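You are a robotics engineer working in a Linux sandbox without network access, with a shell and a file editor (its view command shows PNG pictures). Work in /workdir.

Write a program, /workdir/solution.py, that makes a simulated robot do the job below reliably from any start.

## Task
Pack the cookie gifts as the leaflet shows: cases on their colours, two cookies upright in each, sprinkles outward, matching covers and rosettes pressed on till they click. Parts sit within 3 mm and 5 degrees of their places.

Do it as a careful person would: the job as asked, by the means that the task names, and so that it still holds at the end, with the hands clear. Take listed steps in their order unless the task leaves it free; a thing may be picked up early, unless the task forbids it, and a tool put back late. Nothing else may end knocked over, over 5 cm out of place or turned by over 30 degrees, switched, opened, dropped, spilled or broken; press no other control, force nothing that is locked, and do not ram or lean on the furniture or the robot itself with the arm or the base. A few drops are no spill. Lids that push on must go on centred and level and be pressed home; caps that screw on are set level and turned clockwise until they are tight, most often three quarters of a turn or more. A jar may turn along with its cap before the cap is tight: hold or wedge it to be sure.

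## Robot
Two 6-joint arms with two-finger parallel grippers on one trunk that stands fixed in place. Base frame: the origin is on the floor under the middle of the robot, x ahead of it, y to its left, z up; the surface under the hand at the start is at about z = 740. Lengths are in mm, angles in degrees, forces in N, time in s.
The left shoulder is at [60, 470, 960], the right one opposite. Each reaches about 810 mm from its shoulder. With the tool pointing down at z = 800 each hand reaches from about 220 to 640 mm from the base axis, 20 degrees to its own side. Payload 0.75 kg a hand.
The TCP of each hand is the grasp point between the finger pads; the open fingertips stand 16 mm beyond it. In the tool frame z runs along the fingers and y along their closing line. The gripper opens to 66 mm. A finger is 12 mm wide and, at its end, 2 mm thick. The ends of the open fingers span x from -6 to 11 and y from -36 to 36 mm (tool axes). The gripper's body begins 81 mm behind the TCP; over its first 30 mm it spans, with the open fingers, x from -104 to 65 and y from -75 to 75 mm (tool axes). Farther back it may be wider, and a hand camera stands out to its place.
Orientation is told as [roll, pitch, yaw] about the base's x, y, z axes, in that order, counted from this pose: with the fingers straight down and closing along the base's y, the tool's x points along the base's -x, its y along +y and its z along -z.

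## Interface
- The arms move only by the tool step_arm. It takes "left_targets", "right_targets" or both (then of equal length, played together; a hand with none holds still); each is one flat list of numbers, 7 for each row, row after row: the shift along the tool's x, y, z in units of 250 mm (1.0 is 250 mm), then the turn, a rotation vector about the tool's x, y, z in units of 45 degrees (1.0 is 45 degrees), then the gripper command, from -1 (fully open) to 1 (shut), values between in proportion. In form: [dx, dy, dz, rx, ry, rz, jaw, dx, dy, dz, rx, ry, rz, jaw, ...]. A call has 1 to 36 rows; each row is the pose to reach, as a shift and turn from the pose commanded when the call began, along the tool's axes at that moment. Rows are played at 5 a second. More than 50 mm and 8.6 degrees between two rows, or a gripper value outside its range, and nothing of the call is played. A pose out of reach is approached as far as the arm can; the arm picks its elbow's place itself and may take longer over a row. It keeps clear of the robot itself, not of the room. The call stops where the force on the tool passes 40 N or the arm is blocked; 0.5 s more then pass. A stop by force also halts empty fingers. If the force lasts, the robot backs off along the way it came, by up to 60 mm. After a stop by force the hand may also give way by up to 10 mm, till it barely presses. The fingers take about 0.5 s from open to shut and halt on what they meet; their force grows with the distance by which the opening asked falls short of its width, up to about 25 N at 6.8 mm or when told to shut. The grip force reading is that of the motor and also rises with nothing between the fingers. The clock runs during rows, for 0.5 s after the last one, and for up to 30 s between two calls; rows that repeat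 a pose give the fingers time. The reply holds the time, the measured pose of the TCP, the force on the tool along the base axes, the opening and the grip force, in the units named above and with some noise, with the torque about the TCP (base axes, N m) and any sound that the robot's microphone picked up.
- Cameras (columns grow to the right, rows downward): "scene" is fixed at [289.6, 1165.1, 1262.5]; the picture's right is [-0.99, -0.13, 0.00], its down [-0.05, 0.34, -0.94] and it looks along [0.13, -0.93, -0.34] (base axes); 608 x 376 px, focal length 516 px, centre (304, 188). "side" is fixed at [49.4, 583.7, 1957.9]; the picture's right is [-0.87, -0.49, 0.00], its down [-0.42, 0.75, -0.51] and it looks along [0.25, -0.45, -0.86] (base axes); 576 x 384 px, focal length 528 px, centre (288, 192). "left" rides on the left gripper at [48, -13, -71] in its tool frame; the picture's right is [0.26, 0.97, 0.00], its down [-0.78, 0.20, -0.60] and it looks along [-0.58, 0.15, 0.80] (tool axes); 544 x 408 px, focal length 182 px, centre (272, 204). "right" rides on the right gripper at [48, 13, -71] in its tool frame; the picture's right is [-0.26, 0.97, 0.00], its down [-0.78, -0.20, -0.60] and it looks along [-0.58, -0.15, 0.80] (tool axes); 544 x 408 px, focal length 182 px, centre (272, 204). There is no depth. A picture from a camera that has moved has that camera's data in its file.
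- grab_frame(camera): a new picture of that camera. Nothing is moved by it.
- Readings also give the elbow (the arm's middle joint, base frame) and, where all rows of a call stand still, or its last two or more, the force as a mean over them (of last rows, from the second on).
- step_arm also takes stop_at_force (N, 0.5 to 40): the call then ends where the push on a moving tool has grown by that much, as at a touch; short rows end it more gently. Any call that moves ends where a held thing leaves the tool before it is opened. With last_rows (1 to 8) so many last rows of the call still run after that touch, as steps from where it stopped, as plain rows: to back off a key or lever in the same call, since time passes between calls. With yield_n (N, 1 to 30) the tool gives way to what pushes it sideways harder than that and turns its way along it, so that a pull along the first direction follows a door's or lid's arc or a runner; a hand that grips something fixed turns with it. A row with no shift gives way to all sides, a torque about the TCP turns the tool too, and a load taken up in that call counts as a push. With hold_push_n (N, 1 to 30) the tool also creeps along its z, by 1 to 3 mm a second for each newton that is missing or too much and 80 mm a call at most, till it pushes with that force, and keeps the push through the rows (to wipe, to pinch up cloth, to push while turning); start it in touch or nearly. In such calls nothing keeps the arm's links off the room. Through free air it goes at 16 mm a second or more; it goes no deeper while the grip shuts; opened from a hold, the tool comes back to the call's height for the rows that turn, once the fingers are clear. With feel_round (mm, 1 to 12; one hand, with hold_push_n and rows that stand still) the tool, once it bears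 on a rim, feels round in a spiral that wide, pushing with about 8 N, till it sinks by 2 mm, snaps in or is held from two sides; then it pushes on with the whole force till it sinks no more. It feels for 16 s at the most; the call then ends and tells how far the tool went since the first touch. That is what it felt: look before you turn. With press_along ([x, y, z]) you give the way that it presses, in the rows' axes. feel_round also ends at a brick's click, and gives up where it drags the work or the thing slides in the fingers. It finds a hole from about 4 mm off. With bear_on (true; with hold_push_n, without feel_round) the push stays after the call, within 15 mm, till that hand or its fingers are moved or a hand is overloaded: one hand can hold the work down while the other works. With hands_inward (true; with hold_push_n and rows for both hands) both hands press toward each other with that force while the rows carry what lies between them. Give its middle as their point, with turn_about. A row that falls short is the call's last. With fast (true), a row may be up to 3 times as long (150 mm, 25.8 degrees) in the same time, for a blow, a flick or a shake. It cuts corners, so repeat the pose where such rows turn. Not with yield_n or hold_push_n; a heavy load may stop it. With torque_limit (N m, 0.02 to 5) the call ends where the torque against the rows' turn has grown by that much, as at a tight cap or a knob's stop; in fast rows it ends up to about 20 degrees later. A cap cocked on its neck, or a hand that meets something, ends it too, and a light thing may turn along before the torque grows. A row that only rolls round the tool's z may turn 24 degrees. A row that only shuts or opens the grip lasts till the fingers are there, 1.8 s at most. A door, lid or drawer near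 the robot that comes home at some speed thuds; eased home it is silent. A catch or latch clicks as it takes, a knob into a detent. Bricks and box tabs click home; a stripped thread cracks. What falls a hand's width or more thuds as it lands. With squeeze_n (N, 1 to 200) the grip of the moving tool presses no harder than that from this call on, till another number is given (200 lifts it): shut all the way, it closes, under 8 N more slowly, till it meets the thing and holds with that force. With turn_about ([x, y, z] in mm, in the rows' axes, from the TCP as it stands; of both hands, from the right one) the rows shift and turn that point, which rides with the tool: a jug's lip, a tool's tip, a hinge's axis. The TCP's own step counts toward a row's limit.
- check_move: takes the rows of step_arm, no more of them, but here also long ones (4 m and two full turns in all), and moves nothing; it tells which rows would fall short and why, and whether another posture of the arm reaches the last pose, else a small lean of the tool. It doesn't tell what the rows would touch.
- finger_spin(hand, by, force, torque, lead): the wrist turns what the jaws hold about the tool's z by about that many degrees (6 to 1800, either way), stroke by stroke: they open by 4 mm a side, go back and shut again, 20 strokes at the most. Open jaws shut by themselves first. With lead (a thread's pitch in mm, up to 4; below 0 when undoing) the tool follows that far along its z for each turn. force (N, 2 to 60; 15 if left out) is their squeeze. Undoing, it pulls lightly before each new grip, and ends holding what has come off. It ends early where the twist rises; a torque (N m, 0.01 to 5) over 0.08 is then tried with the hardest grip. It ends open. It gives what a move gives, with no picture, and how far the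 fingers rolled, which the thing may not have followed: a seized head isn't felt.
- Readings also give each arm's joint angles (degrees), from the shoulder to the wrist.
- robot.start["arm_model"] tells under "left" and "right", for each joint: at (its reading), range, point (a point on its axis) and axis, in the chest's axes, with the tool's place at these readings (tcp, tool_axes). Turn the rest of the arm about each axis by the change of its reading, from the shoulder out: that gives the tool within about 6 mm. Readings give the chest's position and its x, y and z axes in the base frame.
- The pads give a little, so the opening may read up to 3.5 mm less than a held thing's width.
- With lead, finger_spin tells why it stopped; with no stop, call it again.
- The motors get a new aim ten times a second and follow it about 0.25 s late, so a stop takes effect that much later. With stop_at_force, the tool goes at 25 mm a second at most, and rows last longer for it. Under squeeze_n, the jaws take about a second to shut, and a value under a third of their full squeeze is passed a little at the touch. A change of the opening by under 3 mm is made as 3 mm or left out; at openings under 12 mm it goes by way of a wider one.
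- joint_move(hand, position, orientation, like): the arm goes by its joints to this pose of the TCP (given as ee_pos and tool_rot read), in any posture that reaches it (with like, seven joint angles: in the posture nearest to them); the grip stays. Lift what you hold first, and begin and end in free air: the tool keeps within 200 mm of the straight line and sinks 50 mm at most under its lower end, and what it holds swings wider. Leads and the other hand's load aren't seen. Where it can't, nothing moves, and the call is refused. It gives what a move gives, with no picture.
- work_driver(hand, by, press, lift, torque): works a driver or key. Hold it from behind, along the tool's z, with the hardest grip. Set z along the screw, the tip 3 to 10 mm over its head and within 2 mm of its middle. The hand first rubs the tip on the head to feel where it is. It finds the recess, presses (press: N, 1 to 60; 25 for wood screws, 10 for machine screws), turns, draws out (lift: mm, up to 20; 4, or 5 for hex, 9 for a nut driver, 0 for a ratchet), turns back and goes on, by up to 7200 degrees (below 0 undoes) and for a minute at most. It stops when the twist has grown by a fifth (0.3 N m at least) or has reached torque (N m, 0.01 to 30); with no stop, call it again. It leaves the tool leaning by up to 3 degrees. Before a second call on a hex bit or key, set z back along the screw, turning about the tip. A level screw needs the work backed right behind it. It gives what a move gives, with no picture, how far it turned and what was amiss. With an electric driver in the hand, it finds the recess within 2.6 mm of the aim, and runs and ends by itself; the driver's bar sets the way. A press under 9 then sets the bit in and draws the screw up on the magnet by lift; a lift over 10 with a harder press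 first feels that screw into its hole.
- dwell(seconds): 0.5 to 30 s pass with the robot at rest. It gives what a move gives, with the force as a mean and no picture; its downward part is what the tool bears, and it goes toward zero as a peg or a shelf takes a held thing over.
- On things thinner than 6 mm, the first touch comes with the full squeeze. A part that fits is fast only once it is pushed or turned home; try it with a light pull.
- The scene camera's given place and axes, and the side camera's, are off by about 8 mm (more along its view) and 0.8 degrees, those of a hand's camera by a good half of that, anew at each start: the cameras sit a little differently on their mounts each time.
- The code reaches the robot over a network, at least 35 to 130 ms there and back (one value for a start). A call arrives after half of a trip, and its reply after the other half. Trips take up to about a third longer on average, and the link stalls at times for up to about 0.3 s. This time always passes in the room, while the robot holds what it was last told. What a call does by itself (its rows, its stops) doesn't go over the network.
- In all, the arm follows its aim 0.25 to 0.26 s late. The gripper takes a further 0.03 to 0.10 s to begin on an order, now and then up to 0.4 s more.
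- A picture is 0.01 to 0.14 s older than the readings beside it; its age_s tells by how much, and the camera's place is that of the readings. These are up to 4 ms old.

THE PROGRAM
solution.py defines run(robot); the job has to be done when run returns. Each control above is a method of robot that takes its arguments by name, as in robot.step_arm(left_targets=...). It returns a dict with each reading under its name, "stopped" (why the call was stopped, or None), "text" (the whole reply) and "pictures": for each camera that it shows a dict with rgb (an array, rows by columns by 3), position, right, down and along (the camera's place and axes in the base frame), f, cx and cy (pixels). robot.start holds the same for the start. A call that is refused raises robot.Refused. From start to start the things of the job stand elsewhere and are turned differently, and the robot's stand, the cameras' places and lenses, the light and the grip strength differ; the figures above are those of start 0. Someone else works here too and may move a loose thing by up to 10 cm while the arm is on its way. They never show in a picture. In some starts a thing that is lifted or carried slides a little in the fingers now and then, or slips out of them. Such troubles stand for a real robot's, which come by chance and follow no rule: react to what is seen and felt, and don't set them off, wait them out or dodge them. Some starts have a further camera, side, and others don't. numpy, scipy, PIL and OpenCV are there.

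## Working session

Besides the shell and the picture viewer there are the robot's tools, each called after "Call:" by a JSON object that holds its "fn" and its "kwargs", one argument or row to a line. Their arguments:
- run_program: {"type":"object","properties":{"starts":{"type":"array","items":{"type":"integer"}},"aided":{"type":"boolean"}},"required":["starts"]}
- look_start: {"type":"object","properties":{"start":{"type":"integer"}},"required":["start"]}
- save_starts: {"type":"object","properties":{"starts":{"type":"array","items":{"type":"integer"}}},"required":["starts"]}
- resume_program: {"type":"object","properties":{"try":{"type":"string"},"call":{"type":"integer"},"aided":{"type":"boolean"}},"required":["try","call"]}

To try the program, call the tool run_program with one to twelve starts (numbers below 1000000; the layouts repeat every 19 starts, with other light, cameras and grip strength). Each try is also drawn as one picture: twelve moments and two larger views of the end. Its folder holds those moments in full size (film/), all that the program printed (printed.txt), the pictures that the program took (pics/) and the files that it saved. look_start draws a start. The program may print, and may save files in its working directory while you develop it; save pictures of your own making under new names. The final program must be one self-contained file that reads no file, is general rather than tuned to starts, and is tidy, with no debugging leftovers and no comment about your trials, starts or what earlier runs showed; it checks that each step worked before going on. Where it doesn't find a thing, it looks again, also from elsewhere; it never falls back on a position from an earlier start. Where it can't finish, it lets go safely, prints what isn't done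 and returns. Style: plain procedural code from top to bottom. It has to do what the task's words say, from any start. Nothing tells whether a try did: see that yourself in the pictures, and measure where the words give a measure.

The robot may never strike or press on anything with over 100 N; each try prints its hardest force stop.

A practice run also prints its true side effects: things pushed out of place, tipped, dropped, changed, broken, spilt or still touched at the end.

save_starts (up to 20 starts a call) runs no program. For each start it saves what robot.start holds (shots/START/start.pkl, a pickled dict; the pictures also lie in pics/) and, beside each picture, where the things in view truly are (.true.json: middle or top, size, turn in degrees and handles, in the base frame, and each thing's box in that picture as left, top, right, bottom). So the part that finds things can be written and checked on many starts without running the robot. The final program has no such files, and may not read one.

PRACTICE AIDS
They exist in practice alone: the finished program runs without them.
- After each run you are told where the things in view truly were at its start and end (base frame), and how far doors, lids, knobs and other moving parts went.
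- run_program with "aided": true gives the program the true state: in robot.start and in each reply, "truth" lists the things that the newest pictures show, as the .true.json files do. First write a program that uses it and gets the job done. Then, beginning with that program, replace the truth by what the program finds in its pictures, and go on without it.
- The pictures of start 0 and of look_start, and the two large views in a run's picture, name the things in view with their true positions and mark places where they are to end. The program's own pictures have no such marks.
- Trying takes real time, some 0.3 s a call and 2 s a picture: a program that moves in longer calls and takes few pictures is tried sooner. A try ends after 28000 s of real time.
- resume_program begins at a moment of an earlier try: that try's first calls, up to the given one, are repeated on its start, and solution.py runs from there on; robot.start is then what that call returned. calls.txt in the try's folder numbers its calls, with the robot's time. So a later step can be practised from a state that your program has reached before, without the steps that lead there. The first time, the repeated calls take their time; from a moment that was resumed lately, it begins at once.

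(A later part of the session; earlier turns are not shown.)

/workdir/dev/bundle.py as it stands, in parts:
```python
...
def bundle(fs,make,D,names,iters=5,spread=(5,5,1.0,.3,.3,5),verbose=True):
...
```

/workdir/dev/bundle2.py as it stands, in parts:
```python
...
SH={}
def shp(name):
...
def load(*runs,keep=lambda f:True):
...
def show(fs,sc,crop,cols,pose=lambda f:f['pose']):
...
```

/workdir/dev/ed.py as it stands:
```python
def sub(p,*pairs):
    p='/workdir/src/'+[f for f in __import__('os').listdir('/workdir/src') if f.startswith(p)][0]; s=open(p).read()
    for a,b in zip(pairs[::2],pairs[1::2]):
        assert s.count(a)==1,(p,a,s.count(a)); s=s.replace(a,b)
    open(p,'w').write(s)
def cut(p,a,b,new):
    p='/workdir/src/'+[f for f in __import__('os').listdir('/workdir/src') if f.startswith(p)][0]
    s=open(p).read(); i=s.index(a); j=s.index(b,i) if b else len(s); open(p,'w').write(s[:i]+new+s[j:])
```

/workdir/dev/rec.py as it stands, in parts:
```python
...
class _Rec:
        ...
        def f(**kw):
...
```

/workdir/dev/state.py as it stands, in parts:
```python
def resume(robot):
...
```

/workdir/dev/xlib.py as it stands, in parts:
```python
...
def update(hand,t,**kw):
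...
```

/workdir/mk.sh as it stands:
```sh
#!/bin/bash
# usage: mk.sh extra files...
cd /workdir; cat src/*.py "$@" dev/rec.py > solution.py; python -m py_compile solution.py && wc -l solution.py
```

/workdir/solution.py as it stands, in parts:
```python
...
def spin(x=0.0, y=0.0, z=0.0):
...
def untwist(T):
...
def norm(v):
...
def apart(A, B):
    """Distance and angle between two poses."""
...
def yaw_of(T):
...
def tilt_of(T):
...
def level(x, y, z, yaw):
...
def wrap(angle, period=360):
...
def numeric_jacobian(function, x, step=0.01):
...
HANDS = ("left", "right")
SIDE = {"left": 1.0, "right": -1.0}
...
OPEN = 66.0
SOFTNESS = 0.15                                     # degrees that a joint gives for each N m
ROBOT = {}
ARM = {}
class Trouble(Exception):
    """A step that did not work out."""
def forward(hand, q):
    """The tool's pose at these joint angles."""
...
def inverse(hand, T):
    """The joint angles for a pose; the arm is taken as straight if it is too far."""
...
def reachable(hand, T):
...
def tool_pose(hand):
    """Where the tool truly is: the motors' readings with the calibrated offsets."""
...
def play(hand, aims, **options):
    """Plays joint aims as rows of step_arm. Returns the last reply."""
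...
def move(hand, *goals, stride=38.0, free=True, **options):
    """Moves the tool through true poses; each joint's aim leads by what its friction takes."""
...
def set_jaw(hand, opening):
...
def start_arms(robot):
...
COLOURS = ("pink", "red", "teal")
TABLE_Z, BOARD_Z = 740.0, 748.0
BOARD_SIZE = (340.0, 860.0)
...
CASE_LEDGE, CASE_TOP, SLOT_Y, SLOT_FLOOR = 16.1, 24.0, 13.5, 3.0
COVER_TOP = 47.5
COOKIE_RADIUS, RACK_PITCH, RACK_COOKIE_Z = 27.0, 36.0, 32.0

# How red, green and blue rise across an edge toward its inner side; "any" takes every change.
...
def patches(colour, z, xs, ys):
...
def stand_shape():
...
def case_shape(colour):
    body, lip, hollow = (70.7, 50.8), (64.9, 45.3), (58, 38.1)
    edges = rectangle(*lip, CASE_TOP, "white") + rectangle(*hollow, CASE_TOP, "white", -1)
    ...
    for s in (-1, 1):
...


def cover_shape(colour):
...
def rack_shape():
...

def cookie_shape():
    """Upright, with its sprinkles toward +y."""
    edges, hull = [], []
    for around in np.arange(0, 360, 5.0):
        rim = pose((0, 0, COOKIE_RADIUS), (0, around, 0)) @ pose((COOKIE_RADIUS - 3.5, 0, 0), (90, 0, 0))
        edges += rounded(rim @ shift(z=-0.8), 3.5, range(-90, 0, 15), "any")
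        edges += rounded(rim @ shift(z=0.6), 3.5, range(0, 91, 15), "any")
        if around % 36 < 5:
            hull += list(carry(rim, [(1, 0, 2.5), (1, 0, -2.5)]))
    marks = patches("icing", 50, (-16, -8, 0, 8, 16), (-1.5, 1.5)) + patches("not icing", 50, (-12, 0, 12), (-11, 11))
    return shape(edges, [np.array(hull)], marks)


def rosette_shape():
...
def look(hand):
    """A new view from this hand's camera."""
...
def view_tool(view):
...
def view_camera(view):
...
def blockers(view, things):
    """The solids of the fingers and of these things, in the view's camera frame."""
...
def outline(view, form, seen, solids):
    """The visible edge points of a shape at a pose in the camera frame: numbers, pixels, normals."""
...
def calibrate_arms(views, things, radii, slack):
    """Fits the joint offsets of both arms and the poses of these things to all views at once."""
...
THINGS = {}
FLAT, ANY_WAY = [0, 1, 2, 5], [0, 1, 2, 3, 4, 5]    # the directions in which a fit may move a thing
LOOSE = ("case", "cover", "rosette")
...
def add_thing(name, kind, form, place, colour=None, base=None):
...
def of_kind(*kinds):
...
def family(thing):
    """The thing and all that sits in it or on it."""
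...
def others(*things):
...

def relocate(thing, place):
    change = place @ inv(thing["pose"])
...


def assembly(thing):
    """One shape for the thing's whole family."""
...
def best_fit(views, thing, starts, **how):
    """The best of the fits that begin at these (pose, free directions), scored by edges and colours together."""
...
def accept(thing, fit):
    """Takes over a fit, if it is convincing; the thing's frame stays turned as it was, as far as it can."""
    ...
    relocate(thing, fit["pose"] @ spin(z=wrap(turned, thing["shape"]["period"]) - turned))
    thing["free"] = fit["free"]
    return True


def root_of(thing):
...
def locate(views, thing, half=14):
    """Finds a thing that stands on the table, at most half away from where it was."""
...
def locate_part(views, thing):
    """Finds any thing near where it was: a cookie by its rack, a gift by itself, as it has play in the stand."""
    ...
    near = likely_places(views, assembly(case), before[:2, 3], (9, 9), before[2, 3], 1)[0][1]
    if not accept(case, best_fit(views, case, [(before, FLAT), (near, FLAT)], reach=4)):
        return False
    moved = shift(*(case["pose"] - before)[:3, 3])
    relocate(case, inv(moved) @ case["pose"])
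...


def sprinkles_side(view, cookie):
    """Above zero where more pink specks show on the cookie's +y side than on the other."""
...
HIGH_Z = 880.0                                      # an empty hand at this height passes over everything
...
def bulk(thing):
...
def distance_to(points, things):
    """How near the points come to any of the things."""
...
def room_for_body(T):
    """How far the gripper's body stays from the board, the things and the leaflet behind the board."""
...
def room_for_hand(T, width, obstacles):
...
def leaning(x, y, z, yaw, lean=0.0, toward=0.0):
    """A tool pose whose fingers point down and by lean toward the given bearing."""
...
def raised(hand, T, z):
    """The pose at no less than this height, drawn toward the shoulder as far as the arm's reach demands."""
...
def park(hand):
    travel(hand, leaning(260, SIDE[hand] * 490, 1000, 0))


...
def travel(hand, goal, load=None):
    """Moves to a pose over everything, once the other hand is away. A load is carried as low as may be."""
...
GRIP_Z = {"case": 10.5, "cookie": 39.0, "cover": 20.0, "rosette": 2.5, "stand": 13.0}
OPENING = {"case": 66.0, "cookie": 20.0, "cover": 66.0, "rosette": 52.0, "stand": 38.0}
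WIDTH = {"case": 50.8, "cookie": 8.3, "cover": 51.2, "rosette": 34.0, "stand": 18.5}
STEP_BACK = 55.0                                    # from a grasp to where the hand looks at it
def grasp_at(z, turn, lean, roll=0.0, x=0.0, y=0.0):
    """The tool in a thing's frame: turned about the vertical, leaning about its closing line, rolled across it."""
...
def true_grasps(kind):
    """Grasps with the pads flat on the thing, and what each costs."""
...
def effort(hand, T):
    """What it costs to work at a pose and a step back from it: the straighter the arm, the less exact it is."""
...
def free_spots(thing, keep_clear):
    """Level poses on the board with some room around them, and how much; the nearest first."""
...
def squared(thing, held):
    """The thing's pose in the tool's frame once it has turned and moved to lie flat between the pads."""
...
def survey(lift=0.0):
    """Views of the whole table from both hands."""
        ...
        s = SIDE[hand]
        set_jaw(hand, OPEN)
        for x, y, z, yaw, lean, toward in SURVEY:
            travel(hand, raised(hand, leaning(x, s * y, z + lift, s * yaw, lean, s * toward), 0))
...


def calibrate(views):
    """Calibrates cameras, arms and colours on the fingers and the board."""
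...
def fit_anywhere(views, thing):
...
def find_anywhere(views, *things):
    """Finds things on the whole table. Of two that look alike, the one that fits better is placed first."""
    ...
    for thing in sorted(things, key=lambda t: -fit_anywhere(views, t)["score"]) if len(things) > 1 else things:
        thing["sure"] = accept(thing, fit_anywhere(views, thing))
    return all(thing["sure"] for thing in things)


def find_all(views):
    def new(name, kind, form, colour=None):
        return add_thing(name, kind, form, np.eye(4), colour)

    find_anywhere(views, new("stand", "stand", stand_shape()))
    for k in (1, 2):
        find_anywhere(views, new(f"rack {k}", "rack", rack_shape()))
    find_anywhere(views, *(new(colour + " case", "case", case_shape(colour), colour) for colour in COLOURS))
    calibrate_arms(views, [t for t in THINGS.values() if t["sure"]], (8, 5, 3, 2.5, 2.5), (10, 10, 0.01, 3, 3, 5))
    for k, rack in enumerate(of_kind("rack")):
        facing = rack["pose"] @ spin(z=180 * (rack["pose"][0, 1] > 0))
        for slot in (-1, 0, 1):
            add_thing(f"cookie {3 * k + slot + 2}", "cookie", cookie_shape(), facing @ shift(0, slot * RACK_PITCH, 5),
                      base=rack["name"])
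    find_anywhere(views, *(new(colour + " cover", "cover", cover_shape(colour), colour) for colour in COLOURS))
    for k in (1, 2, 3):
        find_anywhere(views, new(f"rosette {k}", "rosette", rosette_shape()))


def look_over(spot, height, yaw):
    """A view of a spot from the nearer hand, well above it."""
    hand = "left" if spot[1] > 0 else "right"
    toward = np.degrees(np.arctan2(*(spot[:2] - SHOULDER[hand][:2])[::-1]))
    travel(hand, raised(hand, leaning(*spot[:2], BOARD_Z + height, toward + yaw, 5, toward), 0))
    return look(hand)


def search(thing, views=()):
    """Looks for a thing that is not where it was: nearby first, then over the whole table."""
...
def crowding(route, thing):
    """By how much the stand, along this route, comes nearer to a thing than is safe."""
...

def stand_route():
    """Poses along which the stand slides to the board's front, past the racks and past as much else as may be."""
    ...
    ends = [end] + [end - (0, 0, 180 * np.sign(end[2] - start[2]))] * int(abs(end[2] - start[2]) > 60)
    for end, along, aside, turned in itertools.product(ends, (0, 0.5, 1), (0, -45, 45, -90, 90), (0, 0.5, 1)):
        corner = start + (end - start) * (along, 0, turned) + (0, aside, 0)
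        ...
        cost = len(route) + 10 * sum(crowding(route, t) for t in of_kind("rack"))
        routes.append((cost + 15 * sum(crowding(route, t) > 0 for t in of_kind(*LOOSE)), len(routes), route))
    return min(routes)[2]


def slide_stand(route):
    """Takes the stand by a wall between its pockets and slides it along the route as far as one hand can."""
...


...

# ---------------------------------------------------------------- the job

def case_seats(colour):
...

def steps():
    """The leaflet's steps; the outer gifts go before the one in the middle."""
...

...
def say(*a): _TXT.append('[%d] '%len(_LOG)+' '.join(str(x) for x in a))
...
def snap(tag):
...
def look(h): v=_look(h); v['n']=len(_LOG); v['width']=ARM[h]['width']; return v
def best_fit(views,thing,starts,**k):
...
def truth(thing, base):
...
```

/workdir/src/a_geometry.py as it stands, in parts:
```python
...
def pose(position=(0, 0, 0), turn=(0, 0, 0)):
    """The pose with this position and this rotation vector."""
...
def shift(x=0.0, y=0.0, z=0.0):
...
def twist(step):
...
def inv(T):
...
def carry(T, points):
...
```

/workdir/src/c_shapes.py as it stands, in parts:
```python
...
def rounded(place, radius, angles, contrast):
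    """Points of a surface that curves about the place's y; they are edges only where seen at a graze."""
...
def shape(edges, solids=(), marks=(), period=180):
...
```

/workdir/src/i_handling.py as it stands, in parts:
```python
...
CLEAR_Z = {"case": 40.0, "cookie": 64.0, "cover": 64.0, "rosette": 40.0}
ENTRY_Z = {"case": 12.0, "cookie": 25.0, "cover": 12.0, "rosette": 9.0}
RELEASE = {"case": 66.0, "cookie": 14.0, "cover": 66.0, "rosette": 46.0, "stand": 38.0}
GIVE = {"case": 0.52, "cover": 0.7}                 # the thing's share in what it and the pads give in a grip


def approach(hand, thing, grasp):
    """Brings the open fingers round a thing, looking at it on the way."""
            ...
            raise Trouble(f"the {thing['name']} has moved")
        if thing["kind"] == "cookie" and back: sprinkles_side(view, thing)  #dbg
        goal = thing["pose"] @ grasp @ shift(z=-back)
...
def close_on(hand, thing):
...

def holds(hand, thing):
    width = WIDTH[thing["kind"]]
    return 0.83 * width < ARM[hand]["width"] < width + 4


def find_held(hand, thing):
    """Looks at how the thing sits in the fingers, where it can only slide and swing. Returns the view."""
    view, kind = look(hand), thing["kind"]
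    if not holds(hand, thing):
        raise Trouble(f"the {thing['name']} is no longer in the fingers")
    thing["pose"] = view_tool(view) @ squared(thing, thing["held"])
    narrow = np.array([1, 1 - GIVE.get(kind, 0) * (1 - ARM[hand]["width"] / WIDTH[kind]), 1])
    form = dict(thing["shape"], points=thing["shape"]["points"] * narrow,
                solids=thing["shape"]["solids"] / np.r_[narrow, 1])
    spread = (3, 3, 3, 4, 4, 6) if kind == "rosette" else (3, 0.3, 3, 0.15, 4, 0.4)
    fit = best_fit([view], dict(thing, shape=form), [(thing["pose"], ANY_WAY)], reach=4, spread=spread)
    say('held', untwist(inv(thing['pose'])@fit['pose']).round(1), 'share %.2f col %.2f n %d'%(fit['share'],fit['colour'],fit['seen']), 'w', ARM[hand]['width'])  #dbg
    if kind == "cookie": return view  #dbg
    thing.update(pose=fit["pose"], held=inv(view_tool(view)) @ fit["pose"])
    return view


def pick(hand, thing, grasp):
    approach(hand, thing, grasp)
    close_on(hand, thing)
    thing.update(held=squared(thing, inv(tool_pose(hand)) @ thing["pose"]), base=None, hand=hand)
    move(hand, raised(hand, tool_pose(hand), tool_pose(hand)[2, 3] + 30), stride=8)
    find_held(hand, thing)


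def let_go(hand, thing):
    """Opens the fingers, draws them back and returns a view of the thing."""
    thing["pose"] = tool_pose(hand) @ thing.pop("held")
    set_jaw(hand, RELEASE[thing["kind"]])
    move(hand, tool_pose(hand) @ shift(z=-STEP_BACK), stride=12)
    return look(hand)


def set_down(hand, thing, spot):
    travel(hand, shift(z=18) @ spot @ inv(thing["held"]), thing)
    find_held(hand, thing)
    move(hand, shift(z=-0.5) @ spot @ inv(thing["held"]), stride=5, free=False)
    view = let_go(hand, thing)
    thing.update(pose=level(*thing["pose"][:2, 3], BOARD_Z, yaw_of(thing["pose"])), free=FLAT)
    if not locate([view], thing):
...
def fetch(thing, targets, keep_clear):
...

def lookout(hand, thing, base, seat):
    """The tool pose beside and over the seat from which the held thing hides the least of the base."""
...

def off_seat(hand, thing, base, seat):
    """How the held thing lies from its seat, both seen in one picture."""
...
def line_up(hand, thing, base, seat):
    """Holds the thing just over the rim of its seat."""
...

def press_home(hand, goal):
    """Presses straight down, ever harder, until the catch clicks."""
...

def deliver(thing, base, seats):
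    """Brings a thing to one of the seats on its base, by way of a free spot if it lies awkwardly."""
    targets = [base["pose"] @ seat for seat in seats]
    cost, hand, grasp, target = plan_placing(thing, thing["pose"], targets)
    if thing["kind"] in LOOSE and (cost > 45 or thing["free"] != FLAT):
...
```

View /workdir/tmp/a.png

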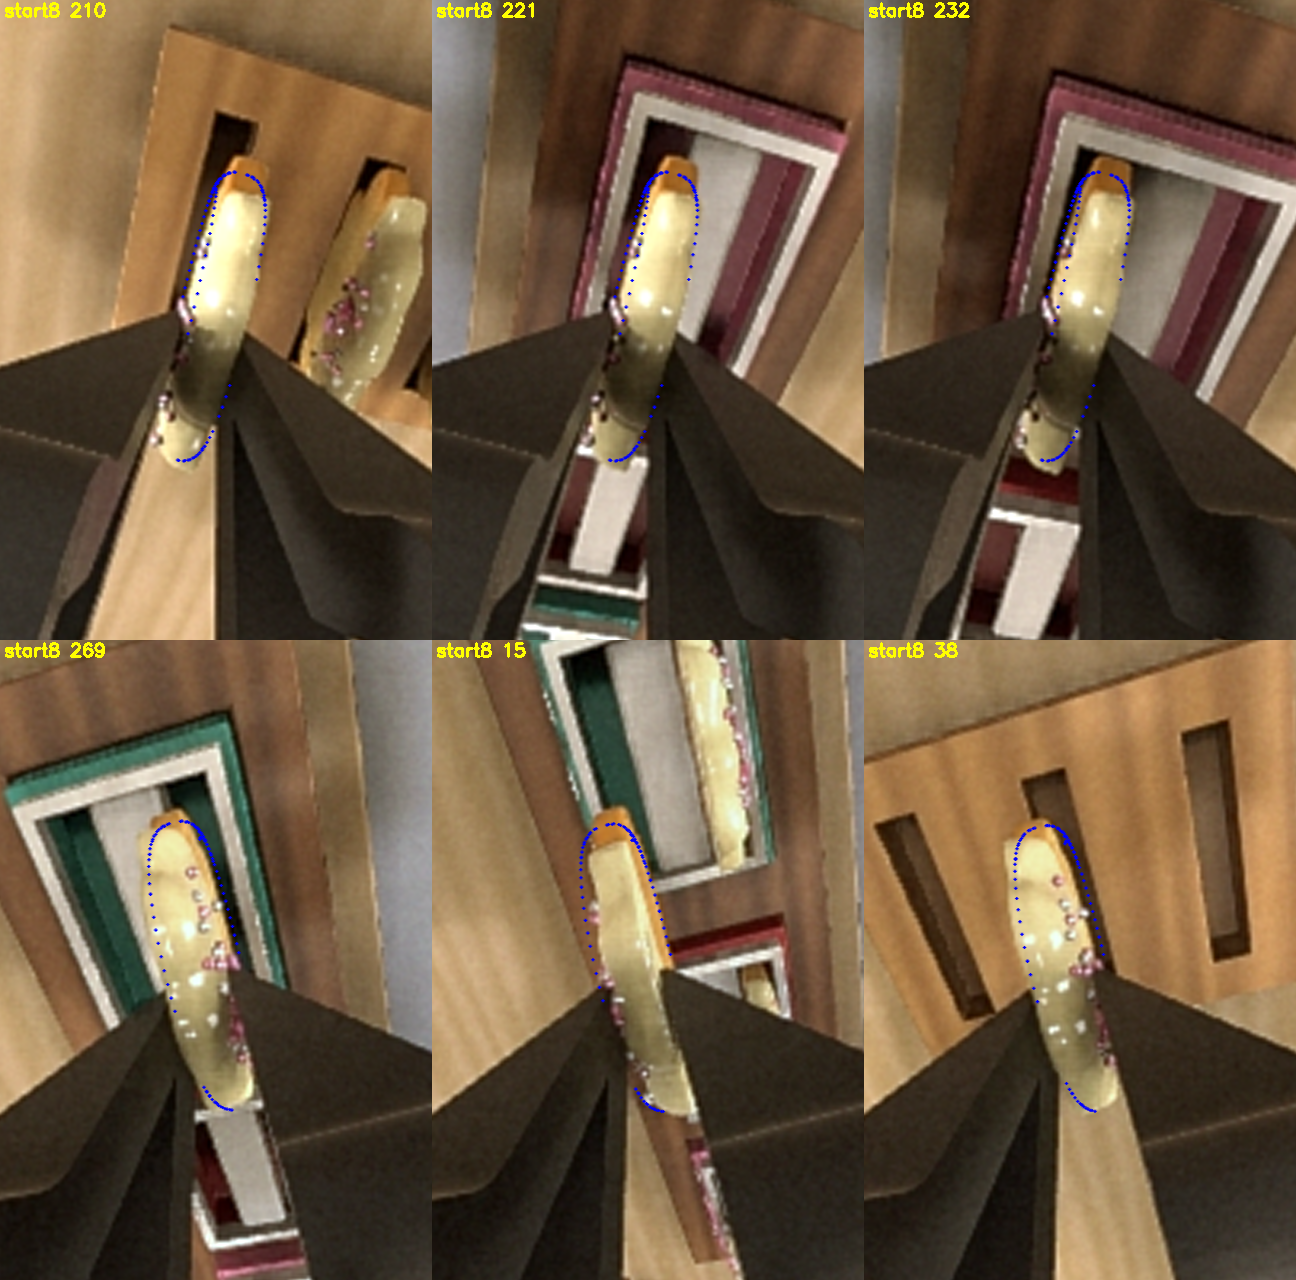

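```bash
cd /workdir && cat > tmp/v1.py <<'E'
exec(open('/workdir/dev/bundle2.py').read())
fs=load('015_start8','016_start8',keep=lambda f:f['kind']=='rack')
print([(f['run'][:3],f['n']) for f in fs])
show([fs[i] for i in (1,3)],2.6,(150,30,400,270),2)
E
python tmp/v1.py
```

```text
[('015', 203), ('015', 205), ('015', 240), ('015', 242), ('015', 285), ('015', 287), ('015', 321), ('015', 323), ('015', 370), ('015', 372), ('015', 422), ('015', 424), ('016', 5), ('016', 7), ('016', 31), ('016', 33)]
```

View /workdir/tmp/a.png

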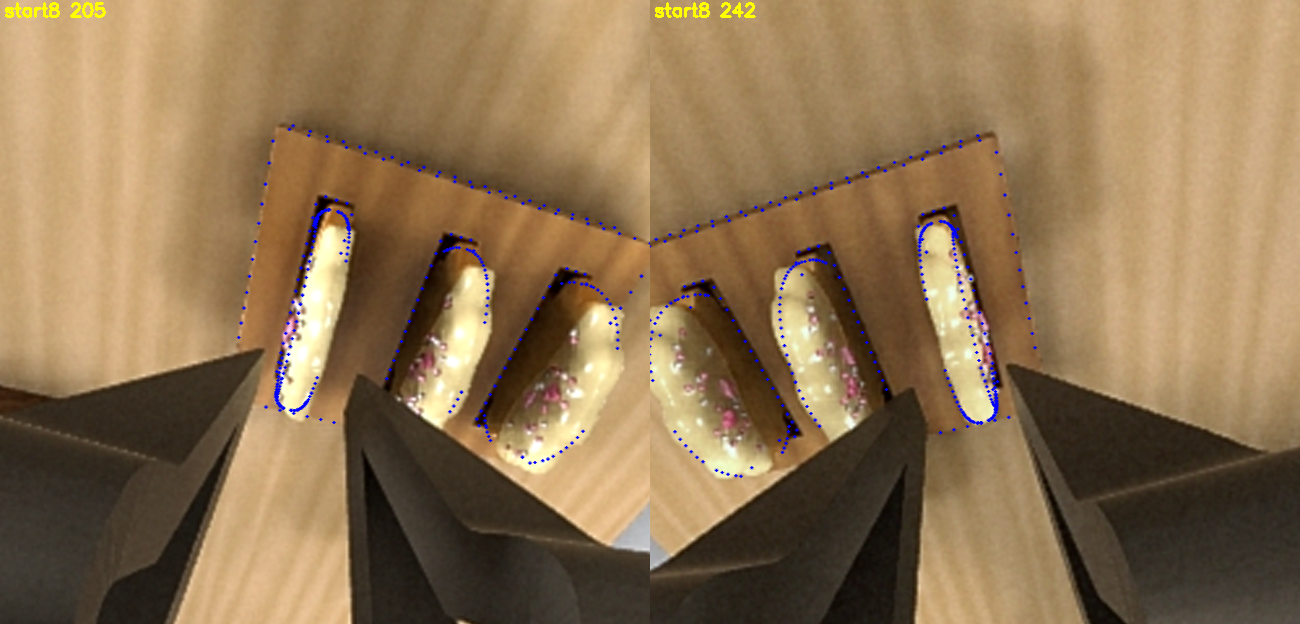

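```bash
cd /workdir && cat > tmp/b3.py <<'E'
exec(open('/workdir/dev/bundle2.py').read())
rk=load('015_start8','016_start8',keep=lambda f:f['kind']=='rack'); fs=[]
for f in rk:
    v=f['view']
    for k,T in f['kids']:
        sol=np.concatenate([f['solids'],shp(f['name'])['solids']@inv(f['pose'])@v['camera']]+[shp(k2)['solids']@inv(f['pose']@T2)@v['camera'] for k2,T2 in f['kids'] if k2!=k])
        fs.append(dict(f,name=k,pose=f['pose']@T,solids=sol,kids=[],spread=(.7,.5,.3,1.5,.01,.7)))
hd=load('015_start8','016_start8',keep=lambda f:f['kind']=='cookie' and f['held'] and f['n'] in(210,213,247,250,292,295,328,331,12,15,38,42))
for f in hd: f['pose']=f['start']; f['spread']=(2,.15,2,.5,.01,.5)
def make(D,c):
    edges,hull=[],[]
    for around in np.arange(0,360,5.):
        iced=27-27*np.sin(np.radians(around))>D['zi']
        R,r,tp,tm=[D[k+('i' if iced else '')] for k in ('R','r','tp','tm')]
        rim=pose((0,0,27),(0,around,0))@pose((R-r,0,0),(90,0,0))
        edges+=rounded(rim@shift(z=-(tp-r)),r,range(-90,0,15),'any')+rounded(rim@shift(z=tm-r),r,range(0,91,15),'any')
        if around%36<5: hull+=list(carry(rim,[(0,0,2.3),(0,0,-2.3)]))
    return shape(edges,[np.array(hull)])
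D=dict(R=27.5,r=2,tp=3.6,tm=3.6,Ri=28.5,ri=2.5,tpi=4.3,tmi=4.6,zi=37)
bundle(fs+hd,make,D,[k for k in D if k!='zi'],8)
print(np.mean([f['x'] for f in fs],0),np.std([f['x'] for f in fs],0)); print(np.array([f['x'] for f in hd])[:,[0,2]].T)
for k in list(SH):
    if 'cookie' in k: SH[k]=make(D,0)
show([fs[3:6],fs[9:12]]+[hd[i] for i in (1,3)],2.0,(200,60,400,270),4,pose=lambda f:f['p0']@twist(f['x']))
E
python tmp/b3.py
```

```text
0.283 {'R': 27.65, 'r': 2.42, 'tp': 3.42, 'tm': 3.84, 'Ri': 28.56, 'ri': 2.66, 'tpi': 4.26, 'tmi': 4.62}
0.499 {'R': 27.99, 'r': 2.81, 'tp': 3.06, 'tm': 3.93, 'Ri': 28.68, 'ri': 2.89, 'tpi': 4.64, 'tmi': 4.15}
[ 0.02 -0.02 -0.02  0.02  0.    0.03] [0.27 0.23 0.05 0.47 0.   0.14]
[[ 0.15  0.35 -0.61 -0.94  0.38  1.05  0.94  0.57  0.33  0.27  0.2  -0.4 ]
 [ 0.32  0.57 -0.57  1.65  0.69  0.72 -0.15 -1.09 -2.52 -0.15  1.2   0.55]]
```

View /workdir/tmp/a.png

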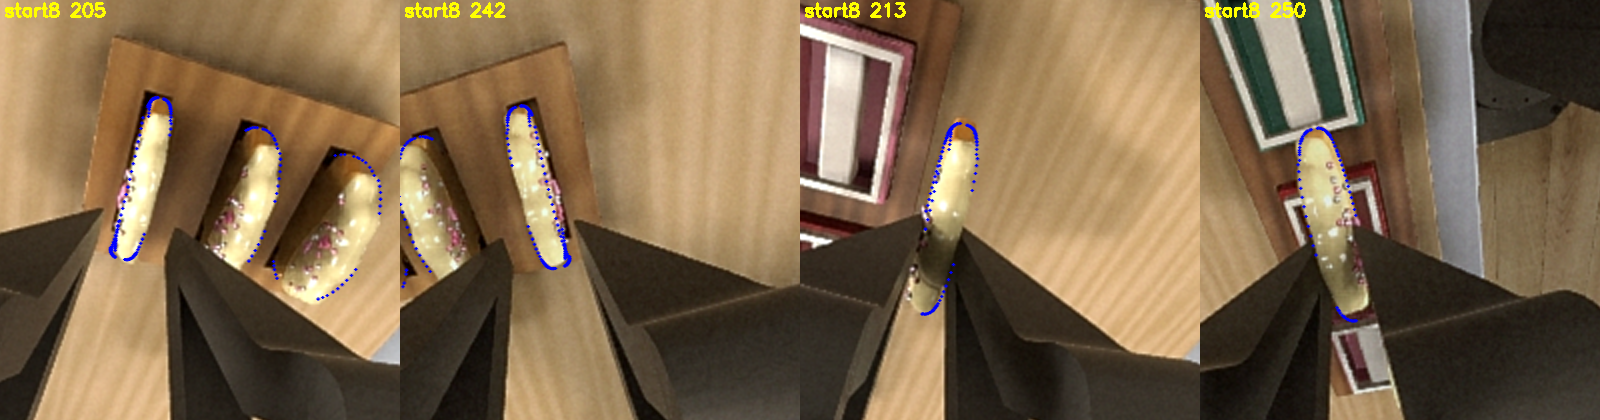

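```bash
cd /workdir && cat > tmp/e.py <<'E'
exec(open('dev/ed.py').read())
cut('c_','def cookie_shape','    marks = patches("icing", 50, (-16, -8, 0, 8, 16), (-1.5','''def cookie_shape():
    """Upright, with its icing on top and its sprinkles toward +y."""
    edges, hull = [], []
    for around in np.arange(0, 360, 5.0):
        radius, face = (25.8, 1.5) if 202 < around < 338 else (25.2, 0.7)
        rim = pose((0, 0, COOKIE_RADIUS), (0, around, 0)) @ pose((radius, 0, 0), (90, 0, 0))
        edges += rounded(rim @ shift(z=-face), 2.85, range(-90, 0, 15), "any")
        edges += rounded(rim @ shift(z=face), 2.85, range(0, 91, 15), "any")
        if around % 36 < 5:
            hull += list(carry(rim, [(0, 0, 2.3), (0, 0, -2.3)]))
''')
sub('f_','''    if not accept(case, best_fit(views, case, [(before, FLAT), (near, FLAT)], reach=4)):
        return False
''','''    if not accept(case, best_fit(views, case, [(before, FLAT), (near, FLAT)], reach=4)):
        return locate(views, root)
''')
sub('h_','''        set_jaw(hand, OPEN)
''','''        if load_of(hand):
            continue
        set_jaw(hand, OPEN)
''')
cut('h_','def find_all','def look_over','''def find_all(views):
    """Finds all things of the job; for what does not show, the hands look again from other heights."""
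    lifts = [-60, 40]

    def find(kind, *entries):
        things = [add_thing(name, kind, form, np.eye(4), colour) for name, form, colour in entries]
        while not find_anywhere(views, *things):
            if not lifts:
                raise Trouble(f"a {kind} is not to be found")
            views.extend(survey(lifts.pop(0)))
        return things[0]

    find("stand", ("stand", stand_shape(), None))
    racks = [find("rack", (f"rack {k}", rack_shape(), None)) for k in (1, 2)]
    find("case", *((colour + " case", case_shape(colour), colour) for colour in COLOURS))
    calibrate_arms(views, list(THINGS.values()), (8, 5, 3, 2.5, 2.5), (10, 10, 0.01, 3, 3, 5))
    for k, (rack, seat) in enumerate(itertools.product(racks, RACK_SEATS)):
        facing = rack["pose"] @ spin(z=180 * (rack["pose"][0, 1] > 0))
        add_thing(f"cookie {k + 1}", "cookie", cookie_shape(), facing @ seat, base=rack["name"])
    find("cover", *((colour + " cover", cover_shape(colour), colour) for colour in COLOURS))
    for k in (1, 2, 3):
        find("rosette", (f"rosette {k}", rosette_shape(), None))


''')
sub('h_','''    hand = "left" if spot[1] > 0 else "right"
''','''    hand = min(HANDS, key=lambda h: (bool(load_of(h)), -SIDE[h] * spot[1]))
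''','from the nearer hand','from the nearer free hand')
sub('c_','''COOKIE_RADIUS, RACK_PITCH, RACK_COOKIE_Z = 27.0, 36.0, 32.0
''','''COOKIE_RADIUS, RACK_PITCH = 27.0, 36.0
RACK_SEATS = [shift(0, slot * RACK_PITCH, 5) for slot in (-1, 0, 1)]
''')
sub('f_','''def relocate(''','''def load_of(hand):
    return next((t for t in THINGS.values() if "held" in t and t["hand"] == hand), None)


def relocate(''')
sub('g_','''    travel(hand, leaning(260, SIDE[hand] * 490, 1000, 0))''','''    load = load_of(hand)
    travel(hand, leaning(260, SIDE[hand] * 490, 860 if load else 1000, 0), load)''')

sub('i_','''GIVE = {"case": 0.52, "cover": 0.7}                 # the thing's share in what it and the pads give in a grip
''','''LEAST_WIDTH = {"case": 39.0, "cookie": 7.4, "cover": 41.0, "rosette": 27.0, "stand": 14.0}
PADS_GIVE = 1.4
''')
cut('i_','        if thing["kind"] == "cookie" and back','        goal =','''        if thing["kind"] == "cookie" and sprinkles_side(view, thing) < -0.03:
            thing["pose"] = thing["pose"] @ spin(z=180)
            raise Trouble(f"the {thing['name']} faces the other way")
''')
cut('i_','def holds','def set_down','''def holds(hand, thing):
    return LEAST_WIDTH[thing["kind"]] < ARM[hand]["width"] < WIDTH[thing["kind"]] + 4


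def squeezed(thing, width):
    """The thing's shape in the grip: cases and covers give across their width."""
    form = thing["shape"]
    if thing["kind"] not in ("case", "cover"):
        return form
    by_lip = thing["kind"] == "case" and width < CASE_LIP[1]
    scale = min((width + PADS_GIVE) / (CASE_LIP[1] if by_lip else WIDTH[thing["kind"]]), 1)
    return dict(form, points=form["points"] * (1, scale, 1), solids=form["solids"] / (1, scale, 1, 1))


def find_held(hand, thing):
    """Looks at how the thing sits in the fingers, where it can only slide and swing. Returns the view."""
    if not holds(hand, thing):
        raise Trouble(f"the {thing['name']} is no longer in the fingers")
    view = look(hand)
    thing["pose"] = view_tool(view) @ squared(thing, thing["held"])
    spread = {"rosette": (3, 3, 3, 4, 4, 6), "cookie": (3, 0.2, 3, 0.15, 0.01, 0.2)}.get(
        thing["kind"], (3, 0.3, 3, 0.15, 4, 0.4))
    starts = [(shift(z=-slid) @ thing["pose"], ANY_WAY) for slid in (0, 4)]
    fit = best_fit([view], dict(thing, shape=squeezed(thing, ARM[hand]["width"])), starts, reach=4, spread=spread)
    say('held', untwist(inv(thing['pose'])@fit['pose']).round(1), 'share %.2f col %.2f n %d'%(fit['share'],fit['colour'],fit['seen']), 'w', ARM[hand]['width'])  #dbg
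    thing.update(pose=fit["pose"], held=inv(view_tool(view)) @ fit["pose"])
    return view


def pick(hand, thing, grasp):
    approach(hand, thing, grasp)
    close_on(hand, thing)
    ROBOT["heard"] = ""
    thing.update(held=squared(thing, inv(tool_pose(hand)) @ thing["pose"]), base=None, hand=hand)
    move(hand, raised(hand, tool_pose(hand), tool_pose(hand)[2, 3] + 30), stride=8)
    find_held(hand, thing)


def let_go(hand, thing, opening):
    """Opens the fingers, draws them back and returns a view of the thing."""
    relocate(thing, tool_pose(hand) @ thing.pop("held"))
    set_jaw(hand, opening)
    move(hand, tool_pose(hand) @ shift(z=-STEP_BACK), stride=12)
    return look(hand)


''')
sub('i_','''    view = let_go(hand, thing)
    thing.update(pose=level(''','''    view = let_go(hand, thing, RELEASE[thing["kind"]])
    thing.update(pose=level(''')
sub('c_','''    body, lip, hollow = (70.7, 50.8), (64.9, 45.3), (58, 38.1)''','''    body, lip, hollow = (70.7, 50.8), CASE_LIP, (58, 38.1)''','COVER_TOP = 47.5','CASE_LIP, COVER_TOP = (64.9, 45.3), 47.5')
cut('i_','def lookout','def off_seat','''def lookouts(hand, thing, base, seat):
    """Tool poses beside and over the seat; first those from which the held thing hides the least of the base."""
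    target, view, ways = base["pose"] @ seat, look(hand), []
    form = assembly(base)
    near = norm(form["points"][:, :2] - seat[:2, 3]) < 60
    for x, y in itertools.product((0, -25, 25, -50, 50), (0, -60, 60)):
        place = target @ shift(x, y, CLEAR_Z[thing["kind"]])
        T = place @ inv(thing["held"])
        if reachable(hand, T) and room_for_body(T) > 8 and distance_to(carry(place, bulk(thing)), others(thing)) > 7:
            view["q"] = inverse(hand, T) - ARM[hand]["offset"]
            solids = blockers(view, others(thing, *family(base)) + [dict(thing, pose=place)])
            seen = near[outline(view, form, inv(view_camera(view)) @ base["pose"], solids)[0]].sum()
            ways.append((0.3 * np.hypot(x, y) + effort(hand, T @ shift(z=STEP_BACK / 2)) - seen, len(ways), T))
    say('lookouts', len(ways), [round(-w[0]) for w in sorted(ways)[:3] if w[0] < 1e9])  #dbg
    return [T for _, _, T in sorted(ways)]


''')
cut('i_','def press_home','def deliver','''def clicked():
    return "click" in ROBOT["heard"] or "snap" in ROBOT["heard"]


def press_home(hand, goal):
    """Presses straight down, ever harder, until the catch clicks."""
    move(hand, goal, stride=4, free=False)
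    aim = inverse(hand, ARM[hand]["aim"])
    levers = np.degrees(numeric_jacobian(lambda q: forward(hand, q)[2:3, 3], ARM[hand]["q"])[1][0]) / 1000
    for force in range(4, 29, 4):
        if clicked() or (force > 8 and tool_pose(hand)[2, 3] > goal[2, 3] + 6):
            break
        r = play(hand, [aim - SOFTNESS * levers * (force - 2), aim - SOFTNESS * levers * force])
        say('press', force, r[hand + '_ft_force'], (tool_pose(hand)[:3, 3] - goal[:3, 3]).round(1), ROBOT['heard'])  #dbg
    return clicked()


def lower(hand, thing, base, seat):
    """Lowers the held thing into its seat. Tells whether it went in."""
    kind = thing["kind"]
    goal = base["pose"] @ seat @ inv(thing["held"])
    move(hand, shift(z=CLEAR_Z[kind]) @ goal, shift(z=ENTRY_Z[kind] + 8) @ goal, stride=15)
    line_up(hand, thing, base, seat)
    goal = shift(*(base["pose"] @ seat - tool_pose(hand) @ thing["held"])[:3, 3]) @ tool_pose(hand)
    if kind in ("cover", "rosette"):
        return press_home(hand, goal)
    move(hand, shift(z=-0.5) @ goal, stride=4, free=False)
    off = off_seat(hand, thing, base, seat)
    return off[2] < 8 if kind == "cookie" else off[2] < 4 and abs(off[4]) < 3


def leave_seated(hand, thing, base, seat):
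    """Lets go of a thing in its seat, and checks that it stays there."""
    view = let_go(hand, thing, RELEASE[thing["kind"]])
    thing.update(pose=base["pose"] @ seat, base=base["name"], free=FLAT)
    fit = best_fit([view], thing, [(thing["pose"], ANY_WAY)], reach=4, spread=(3, 3, 3, 4, 4, 4))
    off = untwist(inv(thing["pose"]) @ fit.get("pose", np.eye(4)))
    say('PLACED', thing['name'], off.round(1), 'share %.2f col %.2f n %d'%(fit['share'],fit['colour'],fit['seen'])); truth(thing, base)  #dbg
    locate_part([view], thing)


def insert(hand, thing, base, seat):
    """Brings the held thing to its seat, with a few tries from different sides."""
    planned = base["pose"]
    for lookout in lookouts(hand, thing, base, seat)[:4]:
        travel(hand, lookout, thing)
        view = find_held(hand, thing)
        if not locate_part([view], base):
            search(root_of(base), [view])
        elif apart(planned, base["pose"])[0] < 25:
            if lower(hand, thing, base, seat):
                return leave_seated(hand, thing, base, seat)
            say('NOT HOME'); truth(thing, base)  #dbg
            move(hand, shift(z=CLEAR_Z[thing["kind"]]) @ tool_pose(hand), stride=8, free=False)
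        if apart(planned, base["pose"])[0] >= 25:
            raise Trouble(f"the {base['name']} has moved")
    raise Trouble(f"the {thing['name']} does not go into its place")


''')
sub('i_','''    targets = [base["pose"] @ seat for seat in seats]
    cost''','''    if not thing["sure"]:
        search(thing)
    targets = [base["pose"] @ seat for seat in seats]
    cost''')
open('src/i_handling.py','a').write('''

def put_away(hand, thing):
    """Frees the hand of what it holds: a cookie goes back into a rack, anything else onto a free spot."""
    if thing["kind"] == "cookie":
        seats = [(rack, seat @ spin(z=turn)) for rack in of_kind("rack") for seat in RACK_SEATS for turn in (0, 180)
                 if all(apart(rack["pose"] @ seat, t["pose"])[0] > 10 for t in family(rack)[1:])]
        rack, seat = min(seats, key=lambda s: effort(hand, s[0]["pose"] @ s[1] @ inv(thing["held"])))
        return insert(hand, thing, rack, seat)
    for spot, room in free_spots(thing, []):
        T = spot @ inv(thing["held"])
        if room > 15 and effort(hand, T) < 20 and room_for_hand(T, OPENING[thing["kind"]], others(thing)) > 5:
            return set_down(hand, thing, spot)
    raise Trouble(f"there is no room for the {thing['name']}")


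def recover():
    """Gets both hands empty and up after a step went wrong."""
    for hand in HANDS:
        thing = load_of(hand)
        if thing and thing["kind"] == "stand":
            let_go(hand, thing, OPEN if of_kind("case")[0]["base"] else RELEASE["stand"])
        elif thing and holds(hand, thing):
            put_away(hand, thing)
        elif thing:
            thing.update(pose=tool_pose(hand) @ thing.pop("held"), sure=False)
            say('DROPPED', thing['name'], thing['pose'][:3, 3])  #dbg
        if tool_pose(hand)[2, 3] < HIGH_Z - 5:
            set_jaw(hand, max(ARM[hand]["jaw"], OPENING["cookie"]) if ARM[hand]["width"] < 20 else OPEN)
            move(hand, raised(hand, tool_pose(hand), HIGH_Z), stride=15)
''')
sub('f_','''    thing["free"] = fit["free"]''','''    thing.update(free=fit["free"], sure=True)''')
sub('h_','''        thing["sure"] = accept(thing, fit_anywhere(views, thing))''','''        accept(thing, fit_anywhere(views, thing))''')

cut('j_','def stand_route','    for end, along','''def stand_route(goal):
    """Poses along which the stand slides to the goal (x, y, yaw), past the racks and past as much else as may be."""
    stand, routes = THINGS["stand"], []
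    start = np.r_[stand["pose"][:2, 3], yaw_of(stand["pose"])]
    end = np.r_[goal[:2], start[2] + wrap(goal[2] - start[2])]
    if norm((end - start)[:2]) < 20 and abs(end[2] - start[2]) < 6:
        return []
''')
sub('j_','''    for end, along, aside, turned in itertools.product(ends, (0, 0.5, 1)''','''    for along, aside, turned in itertools.product((0, 0.5, 1)''',
 '''15 * sum(crowding(route, t) > 0 for t in of_kind(*LOOSE)), len(routes), route))
    return min(routes)[2]''','''15 * len(in_the_way(route)), len(routes), route))
    return min(routes)[2]''','''def stand_route''','''def in_the_way(route):
    return [t for t in of_kind(*LOOSE) if not t["base"] and crowding(route, t) > 0]


def stand_route''')
cut('j_','def slide_stand','# ---------------------------------------------------------------- the job','''def handles():
    """Where the stand can be held, as (thing, grasp): by a wall between its empty pockets, else by a gift."""
    stand = THINGS["stand"]
    gifts = [t for t in family(stand) if t["kind"] == "cover"] or [t for t in family(stand) if t["kind"] == "case"]
    if gifts:
        return [(gift, grasp) for gift in gifts for _, grasp in true_grasps(gift["kind"])]
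    return [(stand, grasp_at(GRIP_Z["stand"], turn, lean, x=x))
            for x, turn, lean in itertools.product((-46, 46), (-90, 90), range(-30, 31, 5))]


def slide_stand(route):
    """Slides the stand along the route, as far as one hand can."""
    stand, ways = THINGS["stand"], []
    for hand, (handle, grasp) in itertools.product(HANDS, handles()):
        hold = inv(stand["pose"]) @ handle["pose"] @ grasp
        costs = np.array([effort(hand, T @ hold) for T in route] + [np.inf])
        count = int(np.argmax(costs > 18))
        cost = 180 - tilt_of(grasp) + 0.2 * abs(hold[0, 3]) + costs[:count].max(initial=0) - 100 * count
        ways.append((cost, len(ways), hand, handle, grasp, hold, count))
    for _, _, hand, handle, grasp, hold, count in sorted(ways):
        if count > 1 and all(room_for_body(T @ hold) > 8 for T in route[:count]):
            say('SLIDE', hand, handle['name'], 'lean %.0f' % (180 - tilt_of(grasp)), count, len(route))  #dbg
            approach(hand, handle, grasp)
            close_on(hand, handle)
            stand.update(held=inv(tool_pose(hand)) @ stand["pose"], hand=hand)
            down = shift(z=stand["pose"][2, 3] - BOARD_Z - 1)
            r = move(hand, *[down @ T @ inv(stand["held"]) for T in route[1:count]], stride=20, free=False)
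            say('slid', r[hand + '_ft_force'], untwist(inv(route[count - 1]) @ tool_pose(hand) @ stand['held']).round(1)); truth(handle, stand)  #dbg
            view = let_go(hand, stand, RELEASE[handle["kind"]])
            relocate(stand, level(*stand["pose"][:2, 3], BOARD_Z, yaw_of(stand["pose"])))
            return locate([view], stand) or search(stand, [view])
    raise Trouble("the stand is out of reach")


def move_stand(goal):
    """Slides the stand to the goal (x, y, yaw), after taking aside what lies in its way."""
    for _ in range(12):
        route = stand_route(goal)
        if not route:
            return
        blocking = in_the_way(route)
        say('ROUTE', len(route), [t['name'] for t in blocking])  #dbg
        if blocking:
            thing = min(blocking, key=lambda t: t["pose"][0, 3])
            targets = [route[-1] @ seat for seat in case_seats(thing["colour"])] if thing["kind"] == "case" else []
            fetch(thing, targets, [dict(THINGS["stand"], pose=T) for T in route])
        else:
            slide_stand(route)
    raise Trouble("the stand does not come along")


def bring_stand():
    """Draws the stand to the middle of the board's front, where both hands reach all pockets."""
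    yaw = yaw_of(THINGS["stand"]["pose"])
    move_stand(np.array([THINGS["board"]["pose"][0, 3] - BOARD_SIZE[0] / 2 + 50, 0, yaw + wrap(90 - yaw, 180)]))


''')
cut('j_','def steps',None,'''def persist(step, *arguments):
    """Carries out a step, with new tries when it goes wrong. Tells whether it got done."""
    for attempt in range(6):
        try:
            if attempt:
                recover()
            step(*arguments)
            return True
        except (Trouble, ROBOT["link"].Refused) as trouble:
            reason = trouble
            say('TROUBLE', trouble, ROBOT['heard']); print(step.__name__, trouble)  #dbg
    print("Gave up:", reason)
    return False


def pack(put, colour):
    bring_stand()
    put(colour)


def work(first=0, last=99):  #dbg
    stand = THINGS["stand"]
    WORK.setdefault('home', np.r_[stand["pose"][:2, 3], yaw_of(stand["pose"])])
    colours = ["pink", "teal", "red"]
    for k, (put, colour) in list(enumerate(itertools.product((put_case, put_cookie, put_cookie, put_cover, put_rosette), colours)))[first:last]:
        say('=====', k, put.__name__, colour); snap(k)  #dbg
        if not persist(pack, put, colour):
            return
    if last > 15:
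        say('===== 15'); snap(15)
        persist(move_stand, WORK['home'])


WORK = {}


def run(robot):
    start_arms(robot)
    views = survey()
    calibrate(views)
    find_all(views)
    work()
    for hand in HANDS:
        park(hand)
''')
E
python tmp/e.py && cat > dev/x7.py <<'E'
def run(robot):
    resume(robot); WORK['home']=np.array([483,-22,-91.])
    work(14,16)
    for h in HANDS: park(h)
E
python dev/mkres.py 018_start8 556; ./mk.sh dev/state.py dev/x7.py; python -m pyflakes solution.py 2>/dev/null | head
```

```text
{528: 14, 556: 15}
1647 solution.py
```

Call:
{"fn": "resume_program", "kwargs": {
  "try": "runs/018_start8",
  "call": 556,
  "aided": true
}}

```text
start 8: the program ran to its end; ended at 886 s after 132 calls; force stops 0; side effects: none; picture: runs/019_start8/film.png
truly, at the start (base frame, mm): gift display stand middle [483.0, -22.0, 758.0], turned -91.0 degrees; pink cookie case middle [318.0, -219.0, 760.0], turned -134.0 degrees; gift cookie middle [460.0, 208.0, 780.0], turned -91.0 degrees; gift cookie middle [455.0, -252.0, 780.0], turned -91.0 degrees; red cookie case middle [345.0, 141.0, 760.0], turned 96.0 degrees; gift cookie middle [496.0, 208.0, 780.0], turned -91.0 degrees; gift cookie middle [491.0, -252.0, 780.0], turned -91.0 degrees; teal cookie case middle [389.0, -31.0, 760.0], turned 178.0 degrees; gift cookie middle [532.0, 208.0, 780.0], turned -91.0 degrees; gift cookie middle [527.0, -252.0, 780.0], turned -91.0 degrees; pink striped cover middle [462.0, -448.0, 774.0], turned 104.0 degrees; gold rosette middle [327.0, 312.0, 755.0], turned 22.0 degrees; red striped cover middle [598.0, -325.0, 774.0], turned -75.0 degrees; gold rosette middle [549.0, 299.0, 755.0], turned -161.0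 degrees; teal striped cover middle [595.0, -421.0, 774.0], turned 73.0 degrees; gold rosette middle [619.0, 266.0, 755.0], turned 121.0 degrees
truly, at the end (base frame, mm): gift display stand middle [351.0, -4.0, 758.0], turned -91.0 degrees; pink cookie case middle [353.0, 88.0, 772.0], turned 89.0 degrees; gift cookie middle [340.0, 90.0, 791.0], turned -91.0 degrees; gift cookie middle [338.0, -92.0, 791.0], turned -91.0 degrees; red cookie case middle [352.0, -3.0, 772.0], turned 90.0 degrees; gift cookie middle [338.0, -1.0, 791.0], turned -90.0 degrees; gift cookie middle [365.0, -1.0, 791.0], turned 91.0 degrees; teal cookie case middle [351.0, -95.0, 772.0], turned -91.0 degrees; gift cookie middle [367.0, 88.0, 791.0], turned 89.0 degrees; gift cookie middle [365.0, -95.0, 790.0], turned 89.0 degrees; pink striped cover middle [353.0, 88.0, 803.0], turned 89.0 degrees; gold rosette middle [352.0, -3.0, 832.0], turned -92.0 degrees; red striped cover middle [352.0, -3.0, 803.0], turned -90.0 degrees; gold rosette middle [353.0, 88.0, 832.0], turned 179.0 degrees; teal striped cover middle [351.0, -95.0, 803.0], turned 88.0 degrees; gold rosette middle [351.0, -95.0, 832.0], turned 88.0 degrees
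pack the rosette 3 does not go into its place
ut, colour):
           ~~~~~~~^^^^^^^^^^^^^^^^^^^
  File "solution.py", line 1555, in persist
    step(*arguments)
    ~~~~^^^^^^^^^^^^
  File "solution.py", line 1566, in pack
    put(colour)
    ~~~^^^^^^^^
  File "solution.py", line 1546, in put_rosette
    deliver(min(spare, key=lambda t: plan_placing(t, t["pose"], targets)[0]), cover, seats)
    ~~~~~~~^^^^^^^^^^^^^^^^^^^^^^^^^^^^^^^^^^^^^^^^^^^^^^^^^^^^^^^^^^^^^^^^^^^^^^^^^^^^^^^^
  File "solution.py", line 1392, in deliver
    insert(hand, thing, base, seat)
    ~~~~~~^^^^^^^^^^^^^^^^^^^^^^^^^
  File "solution.py", line 1370, in insert
    return leave_seated(hand, thing, base, seat)
  File "solution.py", line 1357, in leave_seated
    locate_part([view], thing)
    ~~~~~~~~~~~^^^^^^^^^^^^^^^
  File "solution.py", line 862, in locate_part
    case = next(t for t in of_kind("case") if t["colour"] == thing["colour"])
StopIteration
```

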